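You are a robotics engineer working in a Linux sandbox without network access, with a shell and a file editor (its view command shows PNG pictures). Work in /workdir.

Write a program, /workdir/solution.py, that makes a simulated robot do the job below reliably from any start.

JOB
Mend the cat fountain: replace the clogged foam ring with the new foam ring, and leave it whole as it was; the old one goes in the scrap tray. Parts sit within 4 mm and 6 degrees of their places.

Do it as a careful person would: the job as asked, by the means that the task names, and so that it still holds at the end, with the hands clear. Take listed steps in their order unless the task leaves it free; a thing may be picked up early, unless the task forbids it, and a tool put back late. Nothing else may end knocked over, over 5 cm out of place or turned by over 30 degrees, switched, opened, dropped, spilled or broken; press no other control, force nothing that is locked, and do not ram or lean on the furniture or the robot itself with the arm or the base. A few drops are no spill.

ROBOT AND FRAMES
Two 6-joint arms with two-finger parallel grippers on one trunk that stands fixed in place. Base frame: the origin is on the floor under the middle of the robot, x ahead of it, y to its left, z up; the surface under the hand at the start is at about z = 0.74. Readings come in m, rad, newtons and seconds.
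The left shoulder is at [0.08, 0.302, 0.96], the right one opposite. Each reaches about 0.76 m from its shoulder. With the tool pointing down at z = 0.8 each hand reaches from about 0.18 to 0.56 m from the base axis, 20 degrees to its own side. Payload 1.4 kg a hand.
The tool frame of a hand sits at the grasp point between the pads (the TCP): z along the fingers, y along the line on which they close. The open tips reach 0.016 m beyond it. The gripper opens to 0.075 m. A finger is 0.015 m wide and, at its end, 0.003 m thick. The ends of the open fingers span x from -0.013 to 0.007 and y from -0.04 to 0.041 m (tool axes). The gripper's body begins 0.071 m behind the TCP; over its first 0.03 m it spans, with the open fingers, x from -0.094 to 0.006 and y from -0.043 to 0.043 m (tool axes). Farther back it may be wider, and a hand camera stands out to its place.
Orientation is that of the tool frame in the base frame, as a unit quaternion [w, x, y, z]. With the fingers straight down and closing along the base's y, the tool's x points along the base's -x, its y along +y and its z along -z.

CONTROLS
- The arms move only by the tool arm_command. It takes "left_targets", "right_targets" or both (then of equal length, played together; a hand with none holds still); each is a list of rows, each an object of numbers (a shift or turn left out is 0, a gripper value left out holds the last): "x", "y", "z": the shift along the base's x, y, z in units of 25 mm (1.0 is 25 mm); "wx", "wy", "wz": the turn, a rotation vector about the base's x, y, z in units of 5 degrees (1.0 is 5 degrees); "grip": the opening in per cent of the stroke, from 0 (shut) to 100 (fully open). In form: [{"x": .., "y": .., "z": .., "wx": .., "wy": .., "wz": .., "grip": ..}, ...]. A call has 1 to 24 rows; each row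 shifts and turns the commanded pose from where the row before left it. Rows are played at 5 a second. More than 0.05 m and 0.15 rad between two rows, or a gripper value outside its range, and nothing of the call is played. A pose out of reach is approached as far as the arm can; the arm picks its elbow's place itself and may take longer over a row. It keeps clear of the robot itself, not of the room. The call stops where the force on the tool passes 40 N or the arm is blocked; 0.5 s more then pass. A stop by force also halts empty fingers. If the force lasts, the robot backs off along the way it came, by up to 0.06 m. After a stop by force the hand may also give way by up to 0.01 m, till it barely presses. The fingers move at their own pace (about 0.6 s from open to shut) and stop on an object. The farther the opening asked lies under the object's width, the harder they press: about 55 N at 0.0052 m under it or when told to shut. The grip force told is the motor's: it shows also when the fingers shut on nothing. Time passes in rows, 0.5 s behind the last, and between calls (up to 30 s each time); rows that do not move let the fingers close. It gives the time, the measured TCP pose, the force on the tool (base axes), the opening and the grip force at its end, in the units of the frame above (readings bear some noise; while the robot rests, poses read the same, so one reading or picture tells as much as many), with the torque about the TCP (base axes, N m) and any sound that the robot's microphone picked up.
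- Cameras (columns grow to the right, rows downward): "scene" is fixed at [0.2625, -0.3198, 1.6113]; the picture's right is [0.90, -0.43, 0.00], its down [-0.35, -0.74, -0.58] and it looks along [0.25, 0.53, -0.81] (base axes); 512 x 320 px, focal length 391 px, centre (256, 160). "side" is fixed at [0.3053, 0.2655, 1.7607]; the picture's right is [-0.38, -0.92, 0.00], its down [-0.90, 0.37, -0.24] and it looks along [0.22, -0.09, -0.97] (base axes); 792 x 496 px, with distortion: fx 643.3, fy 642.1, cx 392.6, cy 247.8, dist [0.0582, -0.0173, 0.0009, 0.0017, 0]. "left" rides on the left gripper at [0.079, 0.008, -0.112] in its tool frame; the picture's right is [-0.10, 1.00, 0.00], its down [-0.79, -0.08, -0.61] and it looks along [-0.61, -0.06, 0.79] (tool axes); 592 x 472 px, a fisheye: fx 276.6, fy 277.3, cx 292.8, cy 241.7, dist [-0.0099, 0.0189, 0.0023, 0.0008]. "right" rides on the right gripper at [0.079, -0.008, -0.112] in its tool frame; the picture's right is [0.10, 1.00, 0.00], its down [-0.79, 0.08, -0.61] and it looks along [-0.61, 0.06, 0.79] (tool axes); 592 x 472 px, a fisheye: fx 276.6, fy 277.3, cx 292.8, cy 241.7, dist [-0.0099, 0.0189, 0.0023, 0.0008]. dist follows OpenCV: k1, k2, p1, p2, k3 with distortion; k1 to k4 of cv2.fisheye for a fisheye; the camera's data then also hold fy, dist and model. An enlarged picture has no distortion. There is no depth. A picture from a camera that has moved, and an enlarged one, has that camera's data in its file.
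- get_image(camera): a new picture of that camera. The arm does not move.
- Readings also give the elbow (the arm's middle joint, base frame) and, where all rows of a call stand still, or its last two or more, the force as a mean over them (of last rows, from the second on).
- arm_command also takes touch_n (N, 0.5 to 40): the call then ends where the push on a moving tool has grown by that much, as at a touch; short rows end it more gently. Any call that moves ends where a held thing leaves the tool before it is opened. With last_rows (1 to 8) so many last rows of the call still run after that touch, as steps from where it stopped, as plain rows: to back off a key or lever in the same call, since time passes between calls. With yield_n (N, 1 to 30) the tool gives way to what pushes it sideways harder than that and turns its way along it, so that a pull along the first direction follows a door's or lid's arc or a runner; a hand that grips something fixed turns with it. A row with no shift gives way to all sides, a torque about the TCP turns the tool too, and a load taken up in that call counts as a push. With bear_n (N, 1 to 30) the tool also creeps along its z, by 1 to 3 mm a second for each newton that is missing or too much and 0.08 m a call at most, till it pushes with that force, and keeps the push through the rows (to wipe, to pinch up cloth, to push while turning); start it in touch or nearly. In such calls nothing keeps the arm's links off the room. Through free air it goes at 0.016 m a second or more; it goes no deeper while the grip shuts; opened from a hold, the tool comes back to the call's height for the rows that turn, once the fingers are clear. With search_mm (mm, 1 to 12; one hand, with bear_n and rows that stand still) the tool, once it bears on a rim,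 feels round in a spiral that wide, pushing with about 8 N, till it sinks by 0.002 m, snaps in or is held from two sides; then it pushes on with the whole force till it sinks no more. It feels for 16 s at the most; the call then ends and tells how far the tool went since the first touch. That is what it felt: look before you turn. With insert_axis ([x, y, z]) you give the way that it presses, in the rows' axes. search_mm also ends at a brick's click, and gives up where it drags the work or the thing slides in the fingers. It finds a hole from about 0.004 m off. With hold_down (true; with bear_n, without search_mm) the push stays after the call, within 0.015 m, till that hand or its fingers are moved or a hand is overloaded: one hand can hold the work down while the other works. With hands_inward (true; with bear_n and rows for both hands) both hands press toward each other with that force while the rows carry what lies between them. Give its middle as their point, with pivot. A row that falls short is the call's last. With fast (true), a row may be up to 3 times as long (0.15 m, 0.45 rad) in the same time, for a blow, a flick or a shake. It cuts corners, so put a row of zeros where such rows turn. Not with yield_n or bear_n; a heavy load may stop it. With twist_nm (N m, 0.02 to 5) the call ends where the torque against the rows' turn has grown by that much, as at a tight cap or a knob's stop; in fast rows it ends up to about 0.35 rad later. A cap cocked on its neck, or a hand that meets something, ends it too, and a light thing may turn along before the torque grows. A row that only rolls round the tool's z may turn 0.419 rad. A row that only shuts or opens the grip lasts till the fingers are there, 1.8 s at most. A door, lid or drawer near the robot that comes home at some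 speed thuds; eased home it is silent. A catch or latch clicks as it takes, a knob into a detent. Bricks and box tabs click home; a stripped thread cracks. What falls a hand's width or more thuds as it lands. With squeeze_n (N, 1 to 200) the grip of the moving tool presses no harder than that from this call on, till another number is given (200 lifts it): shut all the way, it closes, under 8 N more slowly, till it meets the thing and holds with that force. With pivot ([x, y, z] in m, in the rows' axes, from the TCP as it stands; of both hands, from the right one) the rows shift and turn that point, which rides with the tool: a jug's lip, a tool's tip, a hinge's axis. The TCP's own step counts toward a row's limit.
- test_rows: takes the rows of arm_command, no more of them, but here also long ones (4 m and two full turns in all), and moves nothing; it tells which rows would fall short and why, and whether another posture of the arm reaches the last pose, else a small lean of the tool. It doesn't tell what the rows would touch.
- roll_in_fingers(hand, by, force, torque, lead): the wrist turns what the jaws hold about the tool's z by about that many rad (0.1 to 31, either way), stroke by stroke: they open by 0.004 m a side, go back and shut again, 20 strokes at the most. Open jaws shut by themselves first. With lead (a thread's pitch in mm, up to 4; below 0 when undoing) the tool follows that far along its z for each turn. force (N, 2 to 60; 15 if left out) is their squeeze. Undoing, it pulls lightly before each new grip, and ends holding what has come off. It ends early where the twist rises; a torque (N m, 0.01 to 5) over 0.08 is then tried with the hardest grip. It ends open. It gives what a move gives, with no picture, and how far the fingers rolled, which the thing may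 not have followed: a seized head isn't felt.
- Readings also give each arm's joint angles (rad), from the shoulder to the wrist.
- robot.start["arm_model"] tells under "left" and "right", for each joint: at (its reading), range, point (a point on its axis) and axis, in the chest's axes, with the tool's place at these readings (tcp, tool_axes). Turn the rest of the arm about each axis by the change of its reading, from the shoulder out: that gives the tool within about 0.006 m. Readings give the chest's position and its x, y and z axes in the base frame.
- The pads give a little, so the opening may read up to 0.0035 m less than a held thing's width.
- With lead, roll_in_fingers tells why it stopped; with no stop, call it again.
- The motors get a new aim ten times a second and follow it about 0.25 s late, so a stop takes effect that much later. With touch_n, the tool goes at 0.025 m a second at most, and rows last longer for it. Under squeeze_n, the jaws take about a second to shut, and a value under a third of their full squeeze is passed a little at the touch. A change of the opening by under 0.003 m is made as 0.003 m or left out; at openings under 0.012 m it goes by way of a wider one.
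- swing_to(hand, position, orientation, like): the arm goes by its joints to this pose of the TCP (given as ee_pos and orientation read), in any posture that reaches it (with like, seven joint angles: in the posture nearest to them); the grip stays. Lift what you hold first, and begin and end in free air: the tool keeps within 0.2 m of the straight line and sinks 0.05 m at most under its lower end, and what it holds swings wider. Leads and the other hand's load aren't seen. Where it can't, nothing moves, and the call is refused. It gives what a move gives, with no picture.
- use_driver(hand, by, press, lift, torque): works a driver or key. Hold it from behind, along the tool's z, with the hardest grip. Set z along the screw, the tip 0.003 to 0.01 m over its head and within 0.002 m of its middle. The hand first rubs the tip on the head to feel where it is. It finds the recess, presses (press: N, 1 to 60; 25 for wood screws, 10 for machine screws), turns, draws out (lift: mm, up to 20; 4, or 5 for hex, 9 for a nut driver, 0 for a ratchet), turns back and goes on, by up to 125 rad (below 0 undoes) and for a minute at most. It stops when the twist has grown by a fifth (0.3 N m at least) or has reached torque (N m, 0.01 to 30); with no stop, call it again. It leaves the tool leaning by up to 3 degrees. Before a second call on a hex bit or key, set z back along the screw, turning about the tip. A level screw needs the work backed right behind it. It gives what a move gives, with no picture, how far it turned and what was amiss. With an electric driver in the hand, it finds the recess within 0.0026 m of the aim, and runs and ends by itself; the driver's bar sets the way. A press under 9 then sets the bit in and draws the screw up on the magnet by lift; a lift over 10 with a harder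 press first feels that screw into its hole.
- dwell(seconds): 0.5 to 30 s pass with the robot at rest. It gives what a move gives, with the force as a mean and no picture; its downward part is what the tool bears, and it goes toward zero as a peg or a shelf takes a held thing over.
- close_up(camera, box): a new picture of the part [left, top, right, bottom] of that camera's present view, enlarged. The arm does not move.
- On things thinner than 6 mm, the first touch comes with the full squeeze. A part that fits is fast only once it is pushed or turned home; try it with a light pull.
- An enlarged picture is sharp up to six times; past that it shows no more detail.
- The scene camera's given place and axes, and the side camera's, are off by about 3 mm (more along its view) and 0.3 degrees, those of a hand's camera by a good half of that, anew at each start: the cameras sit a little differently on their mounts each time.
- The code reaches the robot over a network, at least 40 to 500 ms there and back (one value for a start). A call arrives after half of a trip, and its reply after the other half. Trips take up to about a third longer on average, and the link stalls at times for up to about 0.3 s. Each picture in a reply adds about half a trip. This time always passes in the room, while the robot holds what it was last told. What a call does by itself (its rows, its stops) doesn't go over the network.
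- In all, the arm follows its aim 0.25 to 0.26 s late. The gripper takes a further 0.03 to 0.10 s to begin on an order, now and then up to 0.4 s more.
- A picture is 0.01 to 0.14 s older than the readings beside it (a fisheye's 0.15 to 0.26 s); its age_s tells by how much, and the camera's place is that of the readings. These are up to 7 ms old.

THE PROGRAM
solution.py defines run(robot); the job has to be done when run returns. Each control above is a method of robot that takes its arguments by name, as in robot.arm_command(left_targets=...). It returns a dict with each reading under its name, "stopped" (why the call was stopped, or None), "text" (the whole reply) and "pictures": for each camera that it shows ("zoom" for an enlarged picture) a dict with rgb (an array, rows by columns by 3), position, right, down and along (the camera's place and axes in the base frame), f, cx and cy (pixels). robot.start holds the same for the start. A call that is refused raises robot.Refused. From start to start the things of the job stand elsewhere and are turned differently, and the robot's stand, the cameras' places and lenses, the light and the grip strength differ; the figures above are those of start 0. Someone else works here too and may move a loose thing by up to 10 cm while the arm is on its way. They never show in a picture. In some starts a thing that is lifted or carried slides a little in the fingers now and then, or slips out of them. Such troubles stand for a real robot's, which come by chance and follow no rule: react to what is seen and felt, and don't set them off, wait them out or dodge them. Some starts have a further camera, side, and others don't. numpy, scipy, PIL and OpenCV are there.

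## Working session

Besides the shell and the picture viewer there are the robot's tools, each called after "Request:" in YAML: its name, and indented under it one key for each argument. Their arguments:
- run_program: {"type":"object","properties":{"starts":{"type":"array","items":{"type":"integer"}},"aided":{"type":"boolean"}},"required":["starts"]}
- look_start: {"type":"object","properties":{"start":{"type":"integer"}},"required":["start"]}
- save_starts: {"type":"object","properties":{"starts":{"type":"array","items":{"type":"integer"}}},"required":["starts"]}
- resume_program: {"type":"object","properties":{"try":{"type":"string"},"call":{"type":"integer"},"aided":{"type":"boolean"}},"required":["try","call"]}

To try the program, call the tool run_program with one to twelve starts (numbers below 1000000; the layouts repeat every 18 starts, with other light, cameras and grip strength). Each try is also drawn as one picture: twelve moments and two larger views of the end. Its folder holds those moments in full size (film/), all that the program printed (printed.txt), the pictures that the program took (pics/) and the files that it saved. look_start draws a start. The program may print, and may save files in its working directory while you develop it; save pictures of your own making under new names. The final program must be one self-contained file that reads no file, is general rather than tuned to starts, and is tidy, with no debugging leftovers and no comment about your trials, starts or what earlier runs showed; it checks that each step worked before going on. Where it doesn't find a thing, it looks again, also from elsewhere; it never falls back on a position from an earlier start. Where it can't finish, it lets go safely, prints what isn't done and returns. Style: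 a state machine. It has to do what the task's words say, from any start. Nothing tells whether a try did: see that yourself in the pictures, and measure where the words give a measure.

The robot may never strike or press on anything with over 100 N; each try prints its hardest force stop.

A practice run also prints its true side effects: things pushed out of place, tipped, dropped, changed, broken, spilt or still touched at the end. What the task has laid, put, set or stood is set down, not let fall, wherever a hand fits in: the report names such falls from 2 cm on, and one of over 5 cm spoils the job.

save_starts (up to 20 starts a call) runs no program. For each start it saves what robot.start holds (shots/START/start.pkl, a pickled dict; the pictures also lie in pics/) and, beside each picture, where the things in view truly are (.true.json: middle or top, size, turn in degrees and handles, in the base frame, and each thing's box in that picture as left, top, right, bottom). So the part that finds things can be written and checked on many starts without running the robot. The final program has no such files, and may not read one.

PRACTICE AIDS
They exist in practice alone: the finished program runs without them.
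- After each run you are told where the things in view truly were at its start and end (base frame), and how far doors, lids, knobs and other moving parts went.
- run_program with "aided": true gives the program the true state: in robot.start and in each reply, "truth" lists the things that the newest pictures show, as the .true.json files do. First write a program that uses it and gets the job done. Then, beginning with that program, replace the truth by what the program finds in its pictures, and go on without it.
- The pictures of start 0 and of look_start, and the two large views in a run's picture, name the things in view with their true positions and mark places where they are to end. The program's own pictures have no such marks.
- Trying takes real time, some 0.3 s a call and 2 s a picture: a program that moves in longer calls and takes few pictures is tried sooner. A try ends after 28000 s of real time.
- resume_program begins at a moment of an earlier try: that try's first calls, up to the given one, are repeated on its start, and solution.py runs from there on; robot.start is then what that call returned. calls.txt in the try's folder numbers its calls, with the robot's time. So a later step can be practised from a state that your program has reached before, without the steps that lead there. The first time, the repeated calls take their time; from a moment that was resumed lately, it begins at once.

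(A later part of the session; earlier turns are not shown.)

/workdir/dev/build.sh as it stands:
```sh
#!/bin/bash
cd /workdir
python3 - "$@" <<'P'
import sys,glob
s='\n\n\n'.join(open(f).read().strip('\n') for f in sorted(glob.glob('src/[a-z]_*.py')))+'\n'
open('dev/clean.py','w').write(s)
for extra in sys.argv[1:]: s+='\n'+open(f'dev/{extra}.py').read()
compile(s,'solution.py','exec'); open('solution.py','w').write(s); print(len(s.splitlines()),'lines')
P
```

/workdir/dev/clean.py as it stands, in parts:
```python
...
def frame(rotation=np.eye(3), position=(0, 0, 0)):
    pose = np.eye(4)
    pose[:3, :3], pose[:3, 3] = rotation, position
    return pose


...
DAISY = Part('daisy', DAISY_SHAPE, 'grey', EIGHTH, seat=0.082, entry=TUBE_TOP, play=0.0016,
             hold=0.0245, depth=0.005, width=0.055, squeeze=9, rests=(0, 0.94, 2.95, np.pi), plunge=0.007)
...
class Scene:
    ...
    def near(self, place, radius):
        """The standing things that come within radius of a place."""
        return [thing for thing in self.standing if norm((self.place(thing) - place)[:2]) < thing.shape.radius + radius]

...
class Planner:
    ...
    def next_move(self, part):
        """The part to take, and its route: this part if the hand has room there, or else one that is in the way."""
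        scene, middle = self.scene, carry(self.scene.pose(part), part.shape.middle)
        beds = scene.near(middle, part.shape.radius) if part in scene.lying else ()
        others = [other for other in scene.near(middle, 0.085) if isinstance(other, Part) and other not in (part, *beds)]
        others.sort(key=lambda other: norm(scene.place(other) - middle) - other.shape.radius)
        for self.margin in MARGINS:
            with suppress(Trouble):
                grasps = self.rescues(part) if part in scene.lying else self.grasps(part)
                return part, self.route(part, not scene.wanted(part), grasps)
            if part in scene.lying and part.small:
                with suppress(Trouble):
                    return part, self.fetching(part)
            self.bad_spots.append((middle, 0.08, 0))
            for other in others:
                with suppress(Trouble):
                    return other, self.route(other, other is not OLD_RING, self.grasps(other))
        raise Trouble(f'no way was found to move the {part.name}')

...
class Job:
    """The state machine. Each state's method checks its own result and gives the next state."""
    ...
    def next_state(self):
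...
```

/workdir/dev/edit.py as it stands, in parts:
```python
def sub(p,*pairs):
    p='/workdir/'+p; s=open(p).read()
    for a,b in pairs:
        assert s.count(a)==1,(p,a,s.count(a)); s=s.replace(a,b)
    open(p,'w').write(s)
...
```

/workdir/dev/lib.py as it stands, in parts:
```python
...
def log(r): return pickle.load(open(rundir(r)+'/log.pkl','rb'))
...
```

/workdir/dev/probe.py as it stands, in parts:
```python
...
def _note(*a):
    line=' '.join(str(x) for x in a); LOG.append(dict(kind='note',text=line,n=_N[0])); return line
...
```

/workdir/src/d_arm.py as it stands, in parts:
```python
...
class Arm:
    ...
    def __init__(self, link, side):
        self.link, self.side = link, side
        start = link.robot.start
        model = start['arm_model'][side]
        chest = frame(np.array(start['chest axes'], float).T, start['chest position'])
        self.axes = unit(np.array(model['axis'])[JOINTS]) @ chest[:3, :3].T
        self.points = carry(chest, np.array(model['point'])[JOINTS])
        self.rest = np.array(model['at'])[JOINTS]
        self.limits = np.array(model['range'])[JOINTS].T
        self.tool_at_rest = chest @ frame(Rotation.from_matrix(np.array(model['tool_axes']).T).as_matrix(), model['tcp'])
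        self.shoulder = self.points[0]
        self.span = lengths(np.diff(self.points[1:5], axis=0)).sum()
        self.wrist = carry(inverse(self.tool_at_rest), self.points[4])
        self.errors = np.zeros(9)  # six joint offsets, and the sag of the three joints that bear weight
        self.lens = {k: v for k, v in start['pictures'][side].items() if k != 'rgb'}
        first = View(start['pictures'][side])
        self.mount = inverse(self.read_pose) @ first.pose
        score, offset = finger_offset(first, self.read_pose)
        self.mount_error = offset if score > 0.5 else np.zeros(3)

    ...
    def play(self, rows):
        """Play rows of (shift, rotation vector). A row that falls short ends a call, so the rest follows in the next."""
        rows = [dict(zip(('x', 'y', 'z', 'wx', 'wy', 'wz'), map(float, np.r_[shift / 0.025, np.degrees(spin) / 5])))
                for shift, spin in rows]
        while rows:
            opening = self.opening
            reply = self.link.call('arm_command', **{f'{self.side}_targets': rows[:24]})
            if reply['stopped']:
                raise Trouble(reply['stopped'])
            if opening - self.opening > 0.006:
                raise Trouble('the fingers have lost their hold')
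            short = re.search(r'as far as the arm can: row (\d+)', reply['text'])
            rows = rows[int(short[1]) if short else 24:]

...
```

```bash
cd /workdir/dev && python3 - <<'P'
from edit import *
sub('src/d_arm.py',
("""        self.tool_at_rest = chest @ frame(Rotation.from_matrix(np.array(model['tool_axes']).T).as_matrix(), model['tcp'])
""","""        tool_axes = Rotation.from_matrix(np.array(model['tool_axes']).T).as_matrix()
        self.tool_at_rest = chest @ frame(tool_axes, model['tcp'])
"""),
("A row that falls short ends a call, so the rest follows in the next.","A row that falls short ends a call; the rest follows in the next."))
sub('src/g_plan.py',
("""        others = [other for other in scene.near(middle, 0.085) if isinstance(other, Part) and other not in (part, *beds)]
""","""        others = [each for each in scene.near(middle, 0.085) if isinstance(each, Part) and each not in (part, *beds)]
"""))
P
cat > turntest.py <<'P'
# ---- refit experiment (development only)
_press=Job.press; _DONE=[]
def press(self):
    state=_press(self)
    if not _DONE:
        _DONE.append(1); self.home_yaw[DAISY]+=np.radians(8); self.scene.yaw[DAISY]+=np.radians(8); print(_note('inject: home turn shifted by 8 deg'))
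        return self.next_state()
    return state
Job.press=press
P
cd .. && dev/build.sh probe turntest && awk 'length>120' dev/clean.py
```

```text
2175 lines
```

Request:
run_program:
  starts: [164,165,166]
  aided: true

```text
start 164: the program ran to its end; ended at 594 s after 561 calls; force stops 0; side effects: none; picture: runs/054_start164/film.png
truly, at the start (base frame, m): cat fountain bowl middle [0.39, 0.286, 0.789], turned -46.0 degrees; new foam ring middle [0.588, 0.2, 0.754], turned -70.0 degrees; fountain top middle [0.39, 0.286, 0.812], turned -46.0 degrees; daisy spout middle [0.39, 0.286, 0.839], turned -46.0 degrees; scrap top [0.525, -0.01, 0.744], turned -90.0 degrees; label middle [0.479, -0.2, 0.815], turned -90.0 degrees; mailer left inner wall middle [0.44, -0.346, 0.741], turned to 0.0 degrees (shut 90.0, open 0.0); mailer left wall top middle [0.44, -0.385, 0.741], turned to -0.0 degrees (shut 90.0, open 0.0); mailer left outer wall middle [0.44, -0.425, 0.741], turned to 0.0 degrees (shut 90.0, open 0.0); label feeder middle [0.516, -0.2, 0.777], turned -90.0 degrees; mailer left front ear middle [0.343, -0.437, 0.741], turned to -0.0 degrees (shut 90.0, open 0.0); mailer left back ear middle [0.537, -0.437, 0.741], turned to 0.0 degrees (shut 90.0, open 0.0); mailer middle [0.44, -0.56, 0.741], turned -90.0 degrees; mailer front wall middle [0.342, -0.56, 0.741], turned to 0.0 degrees (shut 90.0, open 0.0); mailer left lid wing middle [0.635, -0.446, 0.741], turned to 0.0 degrees (shut 90.0, open 0.0); mailer back wall middle [0.538, -0.56, 0.741], turned to -0.0 degrees (shut 90.0, open 0.0)
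truly, at the end (base frame, m): cat fountain bowl middle [0.39, 0.286, 0.789], turned -46.0 degrees; new foam ring middle [0.39, 0.286, 0.76], turned -63.0 degrees; fountain top middle [0.389, 0.286, 0.812], turned -46.0 degrees; daisy spout middle [0.39, 0.286, 0.839], turned -39.0 degrees; clogged foam ring middle [0.533, -0.017, 0.758], turned -78.0 degrees; scrap top [0.526, -0.011, 0.744], turned -90.0 degrees; mailer left front ear middle [0.343, -0.437, 0.741], turned to -0.0 degrees (shut 90.0, open 0.0); mailer left inner wall middle [0.44, -0.346, 0.741], turned to 0.0 degrees (shut 90.0, open 0.0); mailer left wall top middle [0.44, -0.385, 0.741], turned to -0.0 degrees (shut 90.0, open 0.0); mailer front wall middle [0.342, -0.56, 0.741], turned to 0.0 degrees (shut 90.0, open 0.0); mailer left outer wall middle [0.44, -0.425, 0.741], turned to 0.0 degrees (shut 90.0, open 0.0); label middle [0.479, -0.2, 0.815], turned -90.0 degrees; mailer middle [0.44, -0.56, 0.741], turned -90.0 degrees; label feeder middle [0.516, -0.2, 0.777], turned -90.0 degrees; mailer left back ear middle [0.537, -0.437, 0.741], turned to 0.0 degrees (shut 90.0, open 0.0); mailer right front ear middle [0.343, -0.683, 0.741], turned to -0.0 degrees (shut 90.0, open 0.0)
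truly, parts that move: mailer left inner wall turns from 90 (shut) to 0 (open) degrees: 0 at the start, 0 to 0 on the way, 0 at the end; mailer left wall top turns from 90 (shut) to 0 (open) degrees: -0 at the start, -0 to -0 on the way, -0 at the end; mailer left outer wall turns from 90 (shut) to 0 (open) degrees: 0 at the start, 0 to 0 on the way, 0 at the end; mailer left front ear turns from 90 (shut) to 0 (open) degrees: -0 at the start, -0 to -0 on the way, -0 at the end; mailer left back ear turns from 90 (shut) to 0 (open) degrees: 0 at the start, 0 to 0 on the way, 0 at the end; mailer front wall turns from 90 (shut) to 0 (open) degrees: 0 at the start, 0 to 0 on the way, 0 at the end; mailer left lid wing turns from 90 (shut) to 0 (open) degrees: 0 at the start, 0 to 0 on the way, 0 at the end; mailer back wall turns from 90 (shut) to 0 (open) degrees: -0 at the start, -0 to -0 on the way, -0 at the end
#236 take new ring TROUBLE  1 (left hand): the held thing left the tool; the commanded 
inject: home turn shifted by 8 deg
The fountain is mended and the clogged ring is in the scrap tray.

start 165: the program ran to its end; ended at 644 s after 604 calls; force stops 0; side effects: none; picture: runs/054_start165/film.png
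truly, at the start (base frame, m): cat fountain bowl middle [0.432, 0.141, 0.789], turned -41.0 degrees; new foam ring middle [0.553, -0.089, 0.754], turned -134.0 degrees; fountain top middle [0.432, 0.141, 0.812], turned -41.0 degrees; daisy spout middle [0.432, 0.141, 0.839], turned -41.0 degrees; scrap top [0.696, -0.025, 0.744], turned -45.0 degrees; leaflet middle [0.713, 0.36, 0.873], turned -30.0 degrees
truly, at the end (base frame, m): cat fountain bowl middle [0.432, 0.141, 0.789], turned -41.0 degrees; carbon filter middle [0.432, 0.14, 0.787], turned -41.0 degrees; fountain top middle [0.431, 0.141, 0.812], turned -42.0 degrees; daisy spout middle [0.432, 0.141, 0.839], turned -33.0 degrees; clogged foam ring middle [0.671, -0.039, 0.758], turned -67.0 degrees; scrap top [0.696, -0.025, 0.744], turned -45.0 degrees; rain roof middle [0.074, 0.513, 0.758], turned 45.0 degrees; seed tube middle [0.127, 0.643, 0.79], turned 45.0 degrees
truly, parts that move: mailer left inner wall turns from 90 (shut) to 0 (open) degrees: 0 at the start, 0 to 0 on the way, 0 at the end; mailer left wall top turns from 90 (shut) to 0 (open) degrees: -0 at the start, -0 to -0 on the way, -0 at the end; mailer left outer wall turns from 90 (shut) to 0 (open) degrees: 0 at the start, 0 to 0 on the way, 0 at the end; mailer left back ear turns from 90 (shut) to 0 (open) degrees: 0 at the start, 0 to 0 on the way, 0 at the end
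#320 take top TROUBLE the top is not found
inject: home turn shifted by 8 deg
The fountain is mended and the clogged ring is in the scrap tray.

start 166: the program ran to its end; ended at 605 s after 568 calls; force stops 0; side effects: none; picture: runs/054_start166/film.png
truly, at the start (base frame, m): cat fountain bowl middle [0.544, 0.243, 0.789], turned -103.0 degrees; new foam ring middle [0.44, -0.009, 0.754], turned 20.0 degrees; fountain top middle [0.544, 0.243, 0.812], turned -103.0 degrees; daisy spout middle [0.544, 0.243, 0.839], turned -103.0 degrees; scrap top [0.625, 0.033, 0.744], turned 92.0 degrees; scrap tray middle [0.625, 0.033, 0.752], turned 92.0 degrees; label middle [0.579, -0.3, 0.815], turned -90.0 degrees
truly, at the end (base frame, m): cat fountain bowl middle [0.544, 0.242, 0.789], turned -103.0 degrees; new foam ring middle [0.544, 0.242, 0.76], turned 52.0 degrees; fountain top middle [0.544, 0.242, 0.812], turned -102.0 degrees; daisy spout middle [0.544, 0.242, 0.839], turned -95.0 degrees; clogged foam ring middle [0.632, 0.029, 0.758], turned -122.0 degrees; scrap top [0.626, 0.032, 0.744], turned 92.0 degrees; mailer left front ear middle [0.443, -0.537, 0.741], turned to -0.0 degrees (shut 90.0, open 0.0); label middle [0.579, -0.3, 0.815], turned -90.0 degrees; mailer left inner wall middle [0.54, -0.446, 0.741], turned to 0.0 degrees (shut 90.0, open 0.0); mailer left wall top middle [0.54, -0.485, 0.741], turned to -0.0 degrees (shut 90.0, open 0.0); mailer left outer wall middle [0.54, -0.525, 0.741], turned to 0.0 degrees (shut 90.0, open 0.0); label feeder middle [0.616, -0.3, 0.777], turned -90.0 degrees; mailer front wall middle [0.442, -0.66, 0.741], turned to 0.0 degrees (shut 90.0, open 0.0)
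truly, parts that move: mailer left front ear turns from 90 (shut) to 0 (open) degrees: -0 at the start, -0 to -0 on the way, -0 at the end; mailer left inner wall turns from 90 (shut) to 0 (open) degrees: 0 at the start, 0 to 0 on the way, 0 at the end; mailer left wall top turns from 90 (shut) to 0 (open) degrees: -0 at the start, -0 to -0 on the way, -0 at the end; mailer left outer wall turns from 90 (shut) to 0 (open) degrees: 0 at the start, 0 to 0 on the way, 0 at the end; mailer front wall turns from 90 (shut) to 0 (open) degrees: 0 at the start, 0 to 0 on the way, 0 at the end; mailer right front ear turns from 90 (shut) to 0 (open) degrees: -0 at the start, -0 to -0 on the way, -0 at the end; mailer left back ear turns from 90 (shut) to 0 (open) degrees: 0 at the start, 0 to 0 on the way, 0 at the end
inject: home turn shifted by 8 deg
The fountain is mended and the clogged ring is in the scrap tray.
```

```bash
cd /workdir/dev && python3 - <<'P'
from lib import *
for s in (164,165,166):
    L=log(f'54:{s}'); t=[e['text'][6:].strip() for e in L if e['kind']=='note' and e['text'].startswith('STATE')]
    print(s,' > '.join(t[-9:]))
P
cd .. && dev/build.sh && cp solution.py dev/final_v2.py && md5sum solution.py && diff dev/final_v1.py solution.py; python3 -m pyflakes solution.py 2>&1 | head; grep -n -i "truth\|open(\|pickle\|imwrite\|debug\|start [0-9]" solution.py
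```

```text
164 take daisy > fit daisy > press > check > loosen daisy > take daisy > fit daisy > press > check
165 press clogged ring > take clogged ring > scrap clogged ring > check > loosen daisy > take daisy > fit daisy > press > check
166 take daisy > fit daisy > press > check > loosen daisy > take daisy > fit daisy > press > check
2087 lines
2d7902e9c6df2cca9b2fad74cbf74fa9  solution.py
273a274
> TIP_CORNER = np.array([0.006, 0, 0.016])  # what touches first when the hand leans forward
644c645,646
<         self.tool_at_rest = chest @ frame(Rotation.from_matrix(np.array(model['tool_axes']).T).as_matrix(), model['tcp'])
---
>         tool_axes = Rotation.from_matrix(np.array(model['tool_axes']).T).as_matrix()
>         self.tool_at_rest = chest @ frame(tool_axes, model['tcp'])
748c750
<         """Play rows of (shift, rotation vector). A row that falls short ends a call, so the rest follows in the next."""
---
>         """Play rows of (shift, rotation vector). A row that falls short ends a call; the rest follows in the next."""
809c811
<         return self.chain(joints + np.cross(axes, carry(tool, FINGERTIP) - points) @ force / STIFFNESS)[0]
---
>         return self.chain(joints + np.cross(axes, carry(tool, TIP_CORNER) - points) @ force / STIFFNESS)[0]
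1117a1120,1123
>     @property
>     def whole(self):
>         return tuple(self.stack) == MENDED
> 
1159c1165
<         return part is OLD_RING or self.due(part)
---
>         return part is OLD_RING or self.due(part) or self.whole
1585c1591
<         others = [other for other in scene.near(middle, 0.085) if isinstance(other, Part) and other not in (part, *beds)]
---
>         others = [each for each in scene.near(middle, 0.085) if isinstance(each, Part) and each not in (part, *beds)]
1678a1685
> MOST_TURN, FITTINGS = np.radians(4.5), 3  # a daisy that is turned more is fitted anew, so many times in all
1707c1714
<         self.home_yaw, self.troubles, self.route = {}, [], None
---
>         self.home_yaw, self.troubles, self.fitted, self.route = {}, [], [], None
1713a1721,1725
>     @property
>     def daisy_turned(self):
>         """Whether the daisy on the whole fountain was last seen turned from how it was."""
>         return self.scene.whole and abs(wrap(self.scene.yaw[DAISY] - self.home_yaw[DAISY], EIGHTH)) > MOST_TURN
> 
1731c1743
<         if tuple(stack) != MENDED[:len(stack)]:
---
>         if tuple(stack) != MENDED[:len(stack)] or self.daisy_turned and self.fitted.count(DAISY) < FITTINGS:
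1743c1755
<         if tuple(scene.stack) == MENDED and not self.latched:
---
>         if scene.whole and part is not DAISY and not self.latched:
1959a1972
>         self.fitted.append(part)
1965c1978
<         """Push the daisy home with a fingertip on each side of its spout."""
---
>         """Push the daisy home with a fingertip on each side of its spout; off centre, it would tilt and jam."""
1970,1972c1983,1986
<         arm.settle(frame(axes, place + 0.128 * UP - axes @ FINGERTIP), 0.0015)
<         place = scene.observe(arm, FOUNTAIN)
<         arm.lower(frame(axes, place + 0.1115 * UP - axes @ FINGERTIP), 0.006)
---
>         arm.settle(frame(axes, place + 0.128 * UP - axes @ TIP_CORNER), 0.0015)
>         touch = frame(axes, scene.observe(arm, FOUNTAIN) + 0.111 * UP - axes @ TIP_CORNER)
>         if arm.lower(touch, 0.006, firmness=2) > 0.005:
>             raise Trouble('the fingertips did not get down to the daisy')
1978c1992
<                 if self.latched:
---
>                 if self.latched or norm((arm.pose - touch)[:2, 3]) > 0.012:
1991a2006,2007
>         if self.next_part():
>             return self.next_state()
1993a2010,2011
>         if self.daisy_turned:
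>             print('Not done: turn the daisy back to how it was.')
python3.13: No module named pyflakes
```

Request:
run_program:
  starts: [212,213,214,215,216,217]

```text
start 212: the program ran to its end; ended at 449 s after 481 calls; force stops 0; side effects: none; picture: runs/055_start212/film.png
truly, at the start (base frame, m): cat fountain bowl middle [0.541, 0.165, 0.789], turned -42.0 degrees; new foam ring middle [0.481, -0.014, 0.754], turned -121.0 degrees; fountain top middle [0.541, 0.165, 0.812], turned -42.0 degrees; daisy spout middle [0.541, 0.165, 0.839], turned -42.0 degrees; scrap top [0.575, -0.16, 0.744], turned -90.0 degrees; scrap tray middle [0.575, -0.16, 0.752], turned -90.0 degrees; label middle [0.529, -0.35, 0.815], turned -90.0 degrees
truly, at the end (base frame, m): cat fountain bowl middle [0.538, 0.166, 0.789], turned -42.0 degrees; new foam ring middle [0.537, 0.166, 0.76], turned -98.0 degrees; fountain top middle [0.539, 0.165, 0.812], turned -41.0 degrees; daisy spout middle [0.538, 0.166, 0.839], turned -42.0 degrees; clogged foam ring middle [0.556, -0.144, 0.758], turned -72.0 degrees; scrap top [0.574, -0.155, 0.744], turned -90.0 degrees; label middle [0.529, -0.35, 0.815], turned -90.0 degrees; mailer left front ear middle [0.393, -0.587, 0.741], turned to -0.0 degrees (shut 90.0, open 0.0); mailer left inner wall middle [0.49, -0.496, 0.741], turned to 0.0 degrees (shut 90.0, open 0.0); label feeder middle [0.566, -0.35, 0.777], turned -90.0 degrees; mailer left wall top middle [0.49, -0.535, 0.741], turned to -0.0 degrees (shut 90.0, open 0.0); mailer left outer wall middle [0.49, -0.575, 0.741], turned to 0.0 degrees (shut 90.0, open 0.0)
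truly, parts that move: mailer left front ear turns from 90 (shut) to 0 (open) degrees: -0 at the start, -0 to -0 on the way, -0 at the end; mailer left inner wall turns from 90 (shut) to 0 (open) degrees: 0 at the start, 0 to 0 on the way, 0 at the end; mailer left wall top turns from 90 (shut) to 0 (open) degrees: -0 at the start, -0 to -0 on the way, -0 at the end; mailer left outer wall turns from 90 (shut) to 0 (open) degrees: 0 at the start, 0 to 0 on the way, 0 at the end; mailer front wall turns from 90 (shut) to 0 (open) degrees: 0 at the start, 0 to 0 on the way, 0 at the end; mailer left back ear turns from 90 (shut) to 0 (open) degrees: 0 at the start, 0 to 0 on the way, 0 at the end
The fountain is mended and the clogged ring is in the scrap tray.

start 213: the program ran to its end; ended at 483 s after 485 calls; force stops 0; side effects: none; picture: runs/055_start213/film.png
truly, at the start (base frame, m): cat fountain bowl middle [0.547, 0.368, 0.789], turned -140.0 degrees; new foam ring middle [0.486, 0.129, 0.754], turned -52.0 degrees; fountain top middle [0.547, 0.368, 0.812], turned -140.0 degrees; daisy spout middle [0.547, 0.368, 0.839], turned -140.0 degrees; scrap top [0.625, -0.01, 0.744], turned -90.0 degrees; label middle [0.579, -0.2, 0.815], turned -90.0 degrees; scrap tray middle [0.625, -0.01, 0.752], turned -90.0 degrees
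truly, at the end (base frame, m): cat fountain bowl middle [0.547, 0.368, 0.789], turned -140.0 degrees; new foam ring middle [0.547, 0.369, 0.76], turned -21.0 degrees; fountain top middle [0.547, 0.367, 0.812], turned -141.0 degrees; daisy spout middle [0.547, 0.368, 0.839], turned -140.0 degrees; clogged foam ring middle [0.629, -0.014, 0.758], turned -168.0 degrees; scrap top [0.625, -0.01, 0.744], turned -90.0 degrees; mailer left front ear middle [0.443, -0.437, 0.741], turned to -0.0 degrees (shut 90.0, open 0.0); mailer front wall middle [0.442, -0.56, 0.741], turned to 0.0 degrees (shut 90.0, open 0.0); mailer left inner wall middle [0.54, -0.346, 0.741], turned to 0.0 degrees (shut 90.0, open 0.0); mailer left wall top middle [0.54, -0.385, 0.741], turned to -0.0 degrees (shut 90.0, open 0.0); mailer left outer wall middle [0.54, -0.425, 0.741], turned to 0.0 degrees (shut 90.0, open 0.0); label middle [0.579, -0.2, 0.815], turned -90.0 degrees
truly, parts that move: mailer left front ear turns from 90 (shut) to 0 (open) degrees: -0 at the start, -0 to -0 on the way, -0 at the end; mailer front wall turns from 90 (shut) to 0 (open) degrees: 0 at the start, 0 to 0 on the way, 0 at the end; mailer left wall top turns from 90 (shut) to 0 (open) degrees: -0 at the start, -0 to -0 on the way, -0 at the end; mailer left inner wall turns from 90 (shut) to 0 (open) degrees: 0 at the start, 0 to 0 on the way, 0 at the end; mailer left outer wall turns from 90 (shut) to 0 (open) degrees: 0 at the start, 0 to 0 on the way, 0 at the end; mailer right front ear turns from 90 (shut) to 0 (open) degrees: -0 at the start, -0 to -0 on the way, -0 at the end; mailer right outer wall turns from 90 (shut) to 0 (open) degrees: 0 at the start, 0 to 0 on the way, 0 at the end; mailer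 left back ear turns from 90 (shut) to 0 (open) degrees: 0 at the start, 0 to 0 on the way, 0 at the end
The fountain is mended and the clogged ring is in the scrap tray.

start 214: the program ran to its end; ended at 526 s after 514 calls; force stops 0; side effects: none; picture: runs/055_start214/film.png
truly, at the start (base frame, m): cat fountain bowl middle [0.506, 0.28, 0.789], turned -47.0 degrees; new foam ring middle [0.308, 0.217, 0.754], turned -64.0 degrees; fountain top middle [0.506, 0.28, 0.812], turned -47.0 degrees; daisy spout middle [0.506, 0.28, 0.839], turned -47.0 degrees; scrap top [0.475, -0.01, 0.744], turned -90.0 degrees; label middle [0.429, -0.2, 0.815], turned -90.0 degrees; mailer left inner wall middle [0.39, -0.346, 0.741], turned to 0.0 degrees (shut 90.0, open 0.0); mailer left wall top middle [0.39, -0.385, 0.741], turned to -0.0 degrees (shut 90.0, open 0.0); label feeder middle [0.466, -0.2, 0.777], turned -90.0 degrees; mailer left outer wall middle [0.39, -0.425, 0.741], turned to 0.0 degrees (shut 90.0, open 0.0); mailer left back ear middle [0.487, -0.437, 0.741], turned to 0.0 degrees (shut 90.0, open 0.0); mailer left front ear middle [0.293, -0.437, 0.741], turned to -0.0 degrees (shut 90.0, open 0.0); mailer left lid wing middle [0.585, -0.446, 0.741], turned to 0.0 degrees (shut 90.0, open 0.0); mailer middle [0.39, -0.56, 0.741], turned -90.0 degrees; mailer back wall middle [0.488, -0.56, 0.741], turned to -0.0 degrees (shut 90.0, open 0.0); mailer front wall middle [0.292, -0.56, 0.741], turned to 0.0 degrees (shut 90.0, open 0.0)
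truly, at the end (base frame, m): cat fountain bowl middle [0.505, 0.28, 0.789], turned -47.0 degrees; new foam ring middle [0.506, 0.279, 0.76], turned -47.0 degrees; fountain top middle [0.506, 0.279, 0.812], turned -47.0 degrees; daisy spout middle [0.505, 0.28, 0.839], turned -47.0 degrees; clogged foam ring middle [0.48, -0.013, 0.758], turned -81.0 degrees; scrap top [0.475, -0.01, 0.744], turned -90.0 degrees; mailer left front ear middle [0.293, -0.437, 0.741], turned to -0.0 degrees (shut 90.0, open 0.0); mailer left inner wall middle [0.39, -0.346, 0.741], turned to 0.0 degrees (shut 90.0, open 0.0); mailer left wall top middle [0.39, -0.385, 0.741], turned to -0.0 degrees (shut 90.0, open 0.0); mailer left outer wall middle [0.39, -0.425, 0.741], turned to 0.0 degrees (shut 90.0, open 0.0); label middle [0.429, -0.2, 0.815], turned -90.0 degrees; mailer front wall middle [0.292, -0.56, 0.741], turned to 0.0 degrees (shut 90.0, open 0.0); mailer middle [0.39, -0.56, 0.741], turned -90.0 degrees; label feeder middle [0.466, -0.2, 0.777], turned -90.0 degrees; mailer left back ear middle [0.487, -0.437, 0.741], turned to 0.0 degrees (shut 90.0, open 0.0); mailer right front ear middle [0.293, -0.683, 0.741], turned to -0.0 degrees (shut 90.0, open 0.0)
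truly, parts that move: mailer left inner wall turns from 90 (shut) to 0 (open) degrees: 0 at the start, 0 to 0 on the way, 0 at the end; mailer left wall top turns from 90 (shut) to 0 (open) degrees: -0 at the start, -0 to -0 on the way, -0 at the end; mailer left outer wall turns from 90 (shut) to 0 (open) degrees: 0 at the start, 0 to 0 on the way, 0 at the end; mailer left back ear turns from 90 (shut) to 0 (open) degrees: 0 at the start, 0 to 0 on the way, 0 at the end; mailer left front ear turns from 90 (shut) to 0 (open) degrees: -0 at the start, -0 to -0 on the way, -0 at the end; mailer left lid wing turns from 90 (shut) to 0 (open) degrees: 0 at the start, 0 to 0 on the way, 0 at the end; mailer back wall turns from 90 (shut) to 0 (open) degrees: -0 at the start, -0 to -0 on the way, -0 at the end; mailer front wall turns from 90 (shut) to 0 (open) degrees: 0 at the start, 0 to 0 on the way, 0 at the end
The fountain is mended and the clogged ring is in the scrap tray.

start 215: the program ran to its end; ended at 516 s after 512 calls; force stops 0; side effects: none; picture: runs/055_start215/film.png
truly, at the start (base frame, m): cat fountain bowl middle [0.551, 0.154, 0.789], turned -42.0 degrees; new foam ring middle [0.337, -0.013, 0.754], turned -10.0 degrees; fountain top middle [0.551, 0.154, 0.812], turned -42.0 degrees; daisy spout middle [0.551, 0.154, 0.839], turned -42.0 degrees; scrap top [0.497, -0.097, 0.744], turned -109.0 degrees; scrap tray middle [0.497, -0.097, 0.752], turned -109.0 degrees; label middle [0.479, -0.4, 0.815], turned -90.0 degrees
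truly, at the end (base frame, m): cat fountain bowl middle [0.551, 0.153, 0.789], turned -42.0 degrees; new foam ring middle [0.551, 0.154, 0.76], turned 23.0 degrees; fountain top middle [0.552, 0.154, 0.812], turned -43.0 degrees; daisy spout middle [0.551, 0.153, 0.839], turned -42.0 degrees; clogged foam ring middle [0.502, -0.101, 0.758], turned -68.0 degrees; scrap top [0.499, -0.099, 0.744], turned -109.0 degrees; label middle [0.479, -0.4, 0.815], turned -90.0 degrees; label feeder middle [0.516, -0.4, 0.777], turned -90.0 degrees; mailer left inner wall middle [0.44, -0.546, 0.741], turned to 0.0 degrees (shut 90.0, open 0.0); mailer left front ear middle [0.343, -0.637, 0.741], turned to -0.0 degrees (shut 90.0, open 0.0); mailer left wall top middle [0.44, -0.585, 0.741], turned to -0.0 degrees (shut 90.0, open 0.0); mailer left outer wall middle [0.44, -0.625, 0.741], turned to 0.0 degrees (shut 90.0, open 0.0); rain roof middle [0.465, 0.61, 0.758], turned 0.0 degrees; eye nut middle [0.356, 0.69, 0.761], turned 0.0 degrees
truly, parts that move: mailer left inner wall turns from 90 (shut) to 0 (open) degrees: 0 at the start, 0 to 0 on the way, 0 at the end; mailer left front ear turns from 90 (shut) to 0 (open) degrees: -0 at the start, -0 to -0 on the way, -0 at the end; mailer left wall top turns from 90 (shut) to 0 (open) degrees: -0 at the start, -0 to -0 on the way, -0 at the end; mailer left outer wall turns from 90 (shut) to 0 (open) degrees: 0 at the start, 0 to 0 on the way, 0 at the end; mailer front wall turns from 90 (shut) to 0 (open) degrees: 0 at the start, 0 to 0 on the way, 0 at the end; mailer left back ear turns from 90 (shut) to 0 (open) degrees: 0 at the start, 0 to 0 on the way, 0 at the end
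The fountain is mended and the clogged ring is in the scrap tray.

start 216: the program ran to its end; ended at 490 s after 480 calls; force stops 0; side effects: none; picture: runs/055_start216/film.png
truly, at the start (base frame, m): cat fountain bowl middle [0.553, 0.295, 0.789], turned -77.0 degrees; new foam ring middle [0.422, 0.055, 0.754], turned 4.0 degrees; fountain top middle [0.553, 0.295, 0.812], turned -77.0 degrees; daisy spout middle [0.553, 0.295, 0.839], turned -77.0 degrees; scrap top [0.525, -0.06, 0.744], turned -90.0 degrees; scrap tray middle [0.525, -0.06, 0.752], turned -90.0 degrees; label middle [0.479, -0.25, 0.815], turned -90.0 degrees; label feeder middle [0.516, -0.25, 0.777], turned -90.0 degrees
truly, at the end (base frame, m): cat fountain bowl middle [0.553, 0.295, 0.789], turned -77.0 degrees; new foam ring middle [0.553, 0.295, 0.76], turned 40.0 degrees; fountain top middle [0.552, 0.295, 0.812], turned -77.0 degrees; daisy spout middle [0.553, 0.295, 0.839], turned -76.0 degrees; clogged foam ring middle [0.533, -0.067, 0.758], turned -114.0 degrees; scrap top [0.526, -0.061, 0.744], turned -90.0 degrees; mailer left front ear middle [0.343, -0.487, 0.741], turned to -0.0 degrees (shut 90.0, open 0.0); label middle [0.479, -0.25, 0.815], turned -90.0 degrees; mailer left inner wall middle [0.44, -0.396, 0.741], turned to 0.0 degrees (shut 90.0, open 0.0); mailer left wall top middle [0.44, -0.435, 0.741], turned to -0.0 degrees (shut 90.0, open 0.0); mailer left outer wall middle [0.44, -0.475, 0.741], turned to 0.0 degrees (shut 90.0, open 0.0); mailer front wall middle [0.342, -0.61, 0.741], turned to 0.0 degrees (shut 90.0, open 0.0); label feeder middle [0.516, -0.25, 0.777], turned -90.0 degrees; mailer middle [0.44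, -0.61, 0.741], turned -90.0 degrees; mailer left back ear middle [0.537, -0.487, 0.741], turned to 0.0 degrees (shut 90.0, open 0.0)
truly, parts that move: mailer left front ear turns from 90 (shut) to 0 (open) degrees: -0 at the start, -0 to -0 on the way, -0 at the end; mailer left inner wall turns from 90 (shut) to 0 (open) degrees: 0 at the start, 0 to 0 on the way, 0 at the end; mailer left wall top turns from 90 (shut) to 0 (open) degrees: -0 at the start, -0 to -0 on the way, -0 at the end; mailer left outer wall turns from 90 (shut) to 0 (open) degrees: 0 at the start, 0 to 0 on the way, 0 at the end; mailer front wall turns from 90 (shut) to 0 (open) degrees: 0 at the start, 0 to 0 on the way, 0 at the end; mailer left back ear turns from 90 (shut) to 0 (open) degrees: 0 at the start, 0 to 0 on the way, 0 at the end; mailer back wall turns from 90 (shut) to 0 (open) degrees: -0 at the start, -0 to -0 on the way, -0 at the end; mailer right outer wall turns from 90 (shut) to 0 (open) degrees: 0 at the start, 0 to 0 on the way, 0 at the end
The fountain is mended and the clogged ring is in the scrap tray.

start 217: the program ran to its end; ended at 606 s after 524 calls; force stops 0; side effects: none; picture: runs/055_start217/film.png
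truly, at the start (base frame, m): cat fountain bowl middle [0.511, 0.243, 0.789], turned -127.0 degrees; new foam ring middle [0.325, 0.233, 0.754], turned 23.0 degrees; fountain top middle [0.511, 0.243, 0.812], turned -127.0 degrees; daisy spout middle [0.511, 0.243, 0.839], turned -127.0 degrees; scrap top [0.404, 0.019, 0.744], turned -177.0 degrees; scrap tray middle [0.404, 0.019, 0.752], turned -177.0 degrees; label middle [0.479, -0.25, 0.815], turned -90.0 degrees; label feeder middle [0.516, -0.25, 0.777], turned -90.0 degrees
truly, at the end (base frame, m): cat fountain bowl middle [0.511, 0.242, 0.789], turned -127.0 degrees; fountain top middle [0.512, 0.242, 0.812], turned -126.0 degrees; daisy spout middle [0.511, 0.242, 0.839], turned -127.0 degrees; clogged foam ring middle [0.408, 0.017, 0.758], turned -155.0 degrees; scrap top [0.404, 0.019, 0.744], turned -177.0 degrees; mailer left front ear middle [0.343, -0.487, 0.741], turned to -0.0 degrees (shut 90.0, open 0.0); label middle [0.479, -0.25, 0.815], turned -90.0 degrees; mailer left inner wall middle [0.44, -0.396, 0.741], turned to 0.0 degrees (shut 90.0, open 0.0); mailer left wall top middle [0.44, -0.435, 0.741], turned to -0.0 degrees (shut 90.0, open 0.0); mailer left outer wall middle [0.44, -0.475, 0.741], turned to 0.0 degrees (shut 90.0, open 0.0); mailer front wall middle [0.342, -0.61, 0.741], turned to 0.0 degrees (shut 90.0, open 0.0); label feeder middle [0.516, -0.25, 0.777], turned -90.0 degrees; mailer middle [0.44, -0.61, 0.741], turned -90.0 degrees; mailer left back ear middle [0.537, -0.487, 0.741], turned to 0.0 degrees (shut 90.0, open 0.0)
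truly, parts that move: mailer left front ear turns from 90 (shut) to 0 (open) degrees: -0 at the start, -0 to -0 on the way, -0 at the end; mailer left inner wall turns from 90 (shut) to 0 (open) degrees: 0 at the start, 0 to 0 on the way, 0 at the end; mailer left wall top turns from 90 (shut) to 0 (open) degrees: -0 at the start, -0 to -0 on the way, -0 at the end; mailer left outer wall turns from 90 (shut) to 0 (open) degrees: 0 at the start, 0 to 0 on the way, 0 at the end; mailer front wall turns from 90 (shut) to 0 (open) degrees: 0 at the start, 0 to 0 on the way, 0 at the end; mailer left back ear turns from 90 (shut) to 0 (open) degrees: 0 at the start, 0 to 0 on the way, 0 at the end; mailer right front ear turns from 90 (shut) to 0 (open) degrees: -0 at the start, -0 to -0 on the way, -0 at the end; mailer back wall turns from 90 (shut) to 0 (open) degrees: -0 at the start, -0 to -0 on the way, -0 at the end
The fountain is mended and the clogged ring is in the scrap tray.
```

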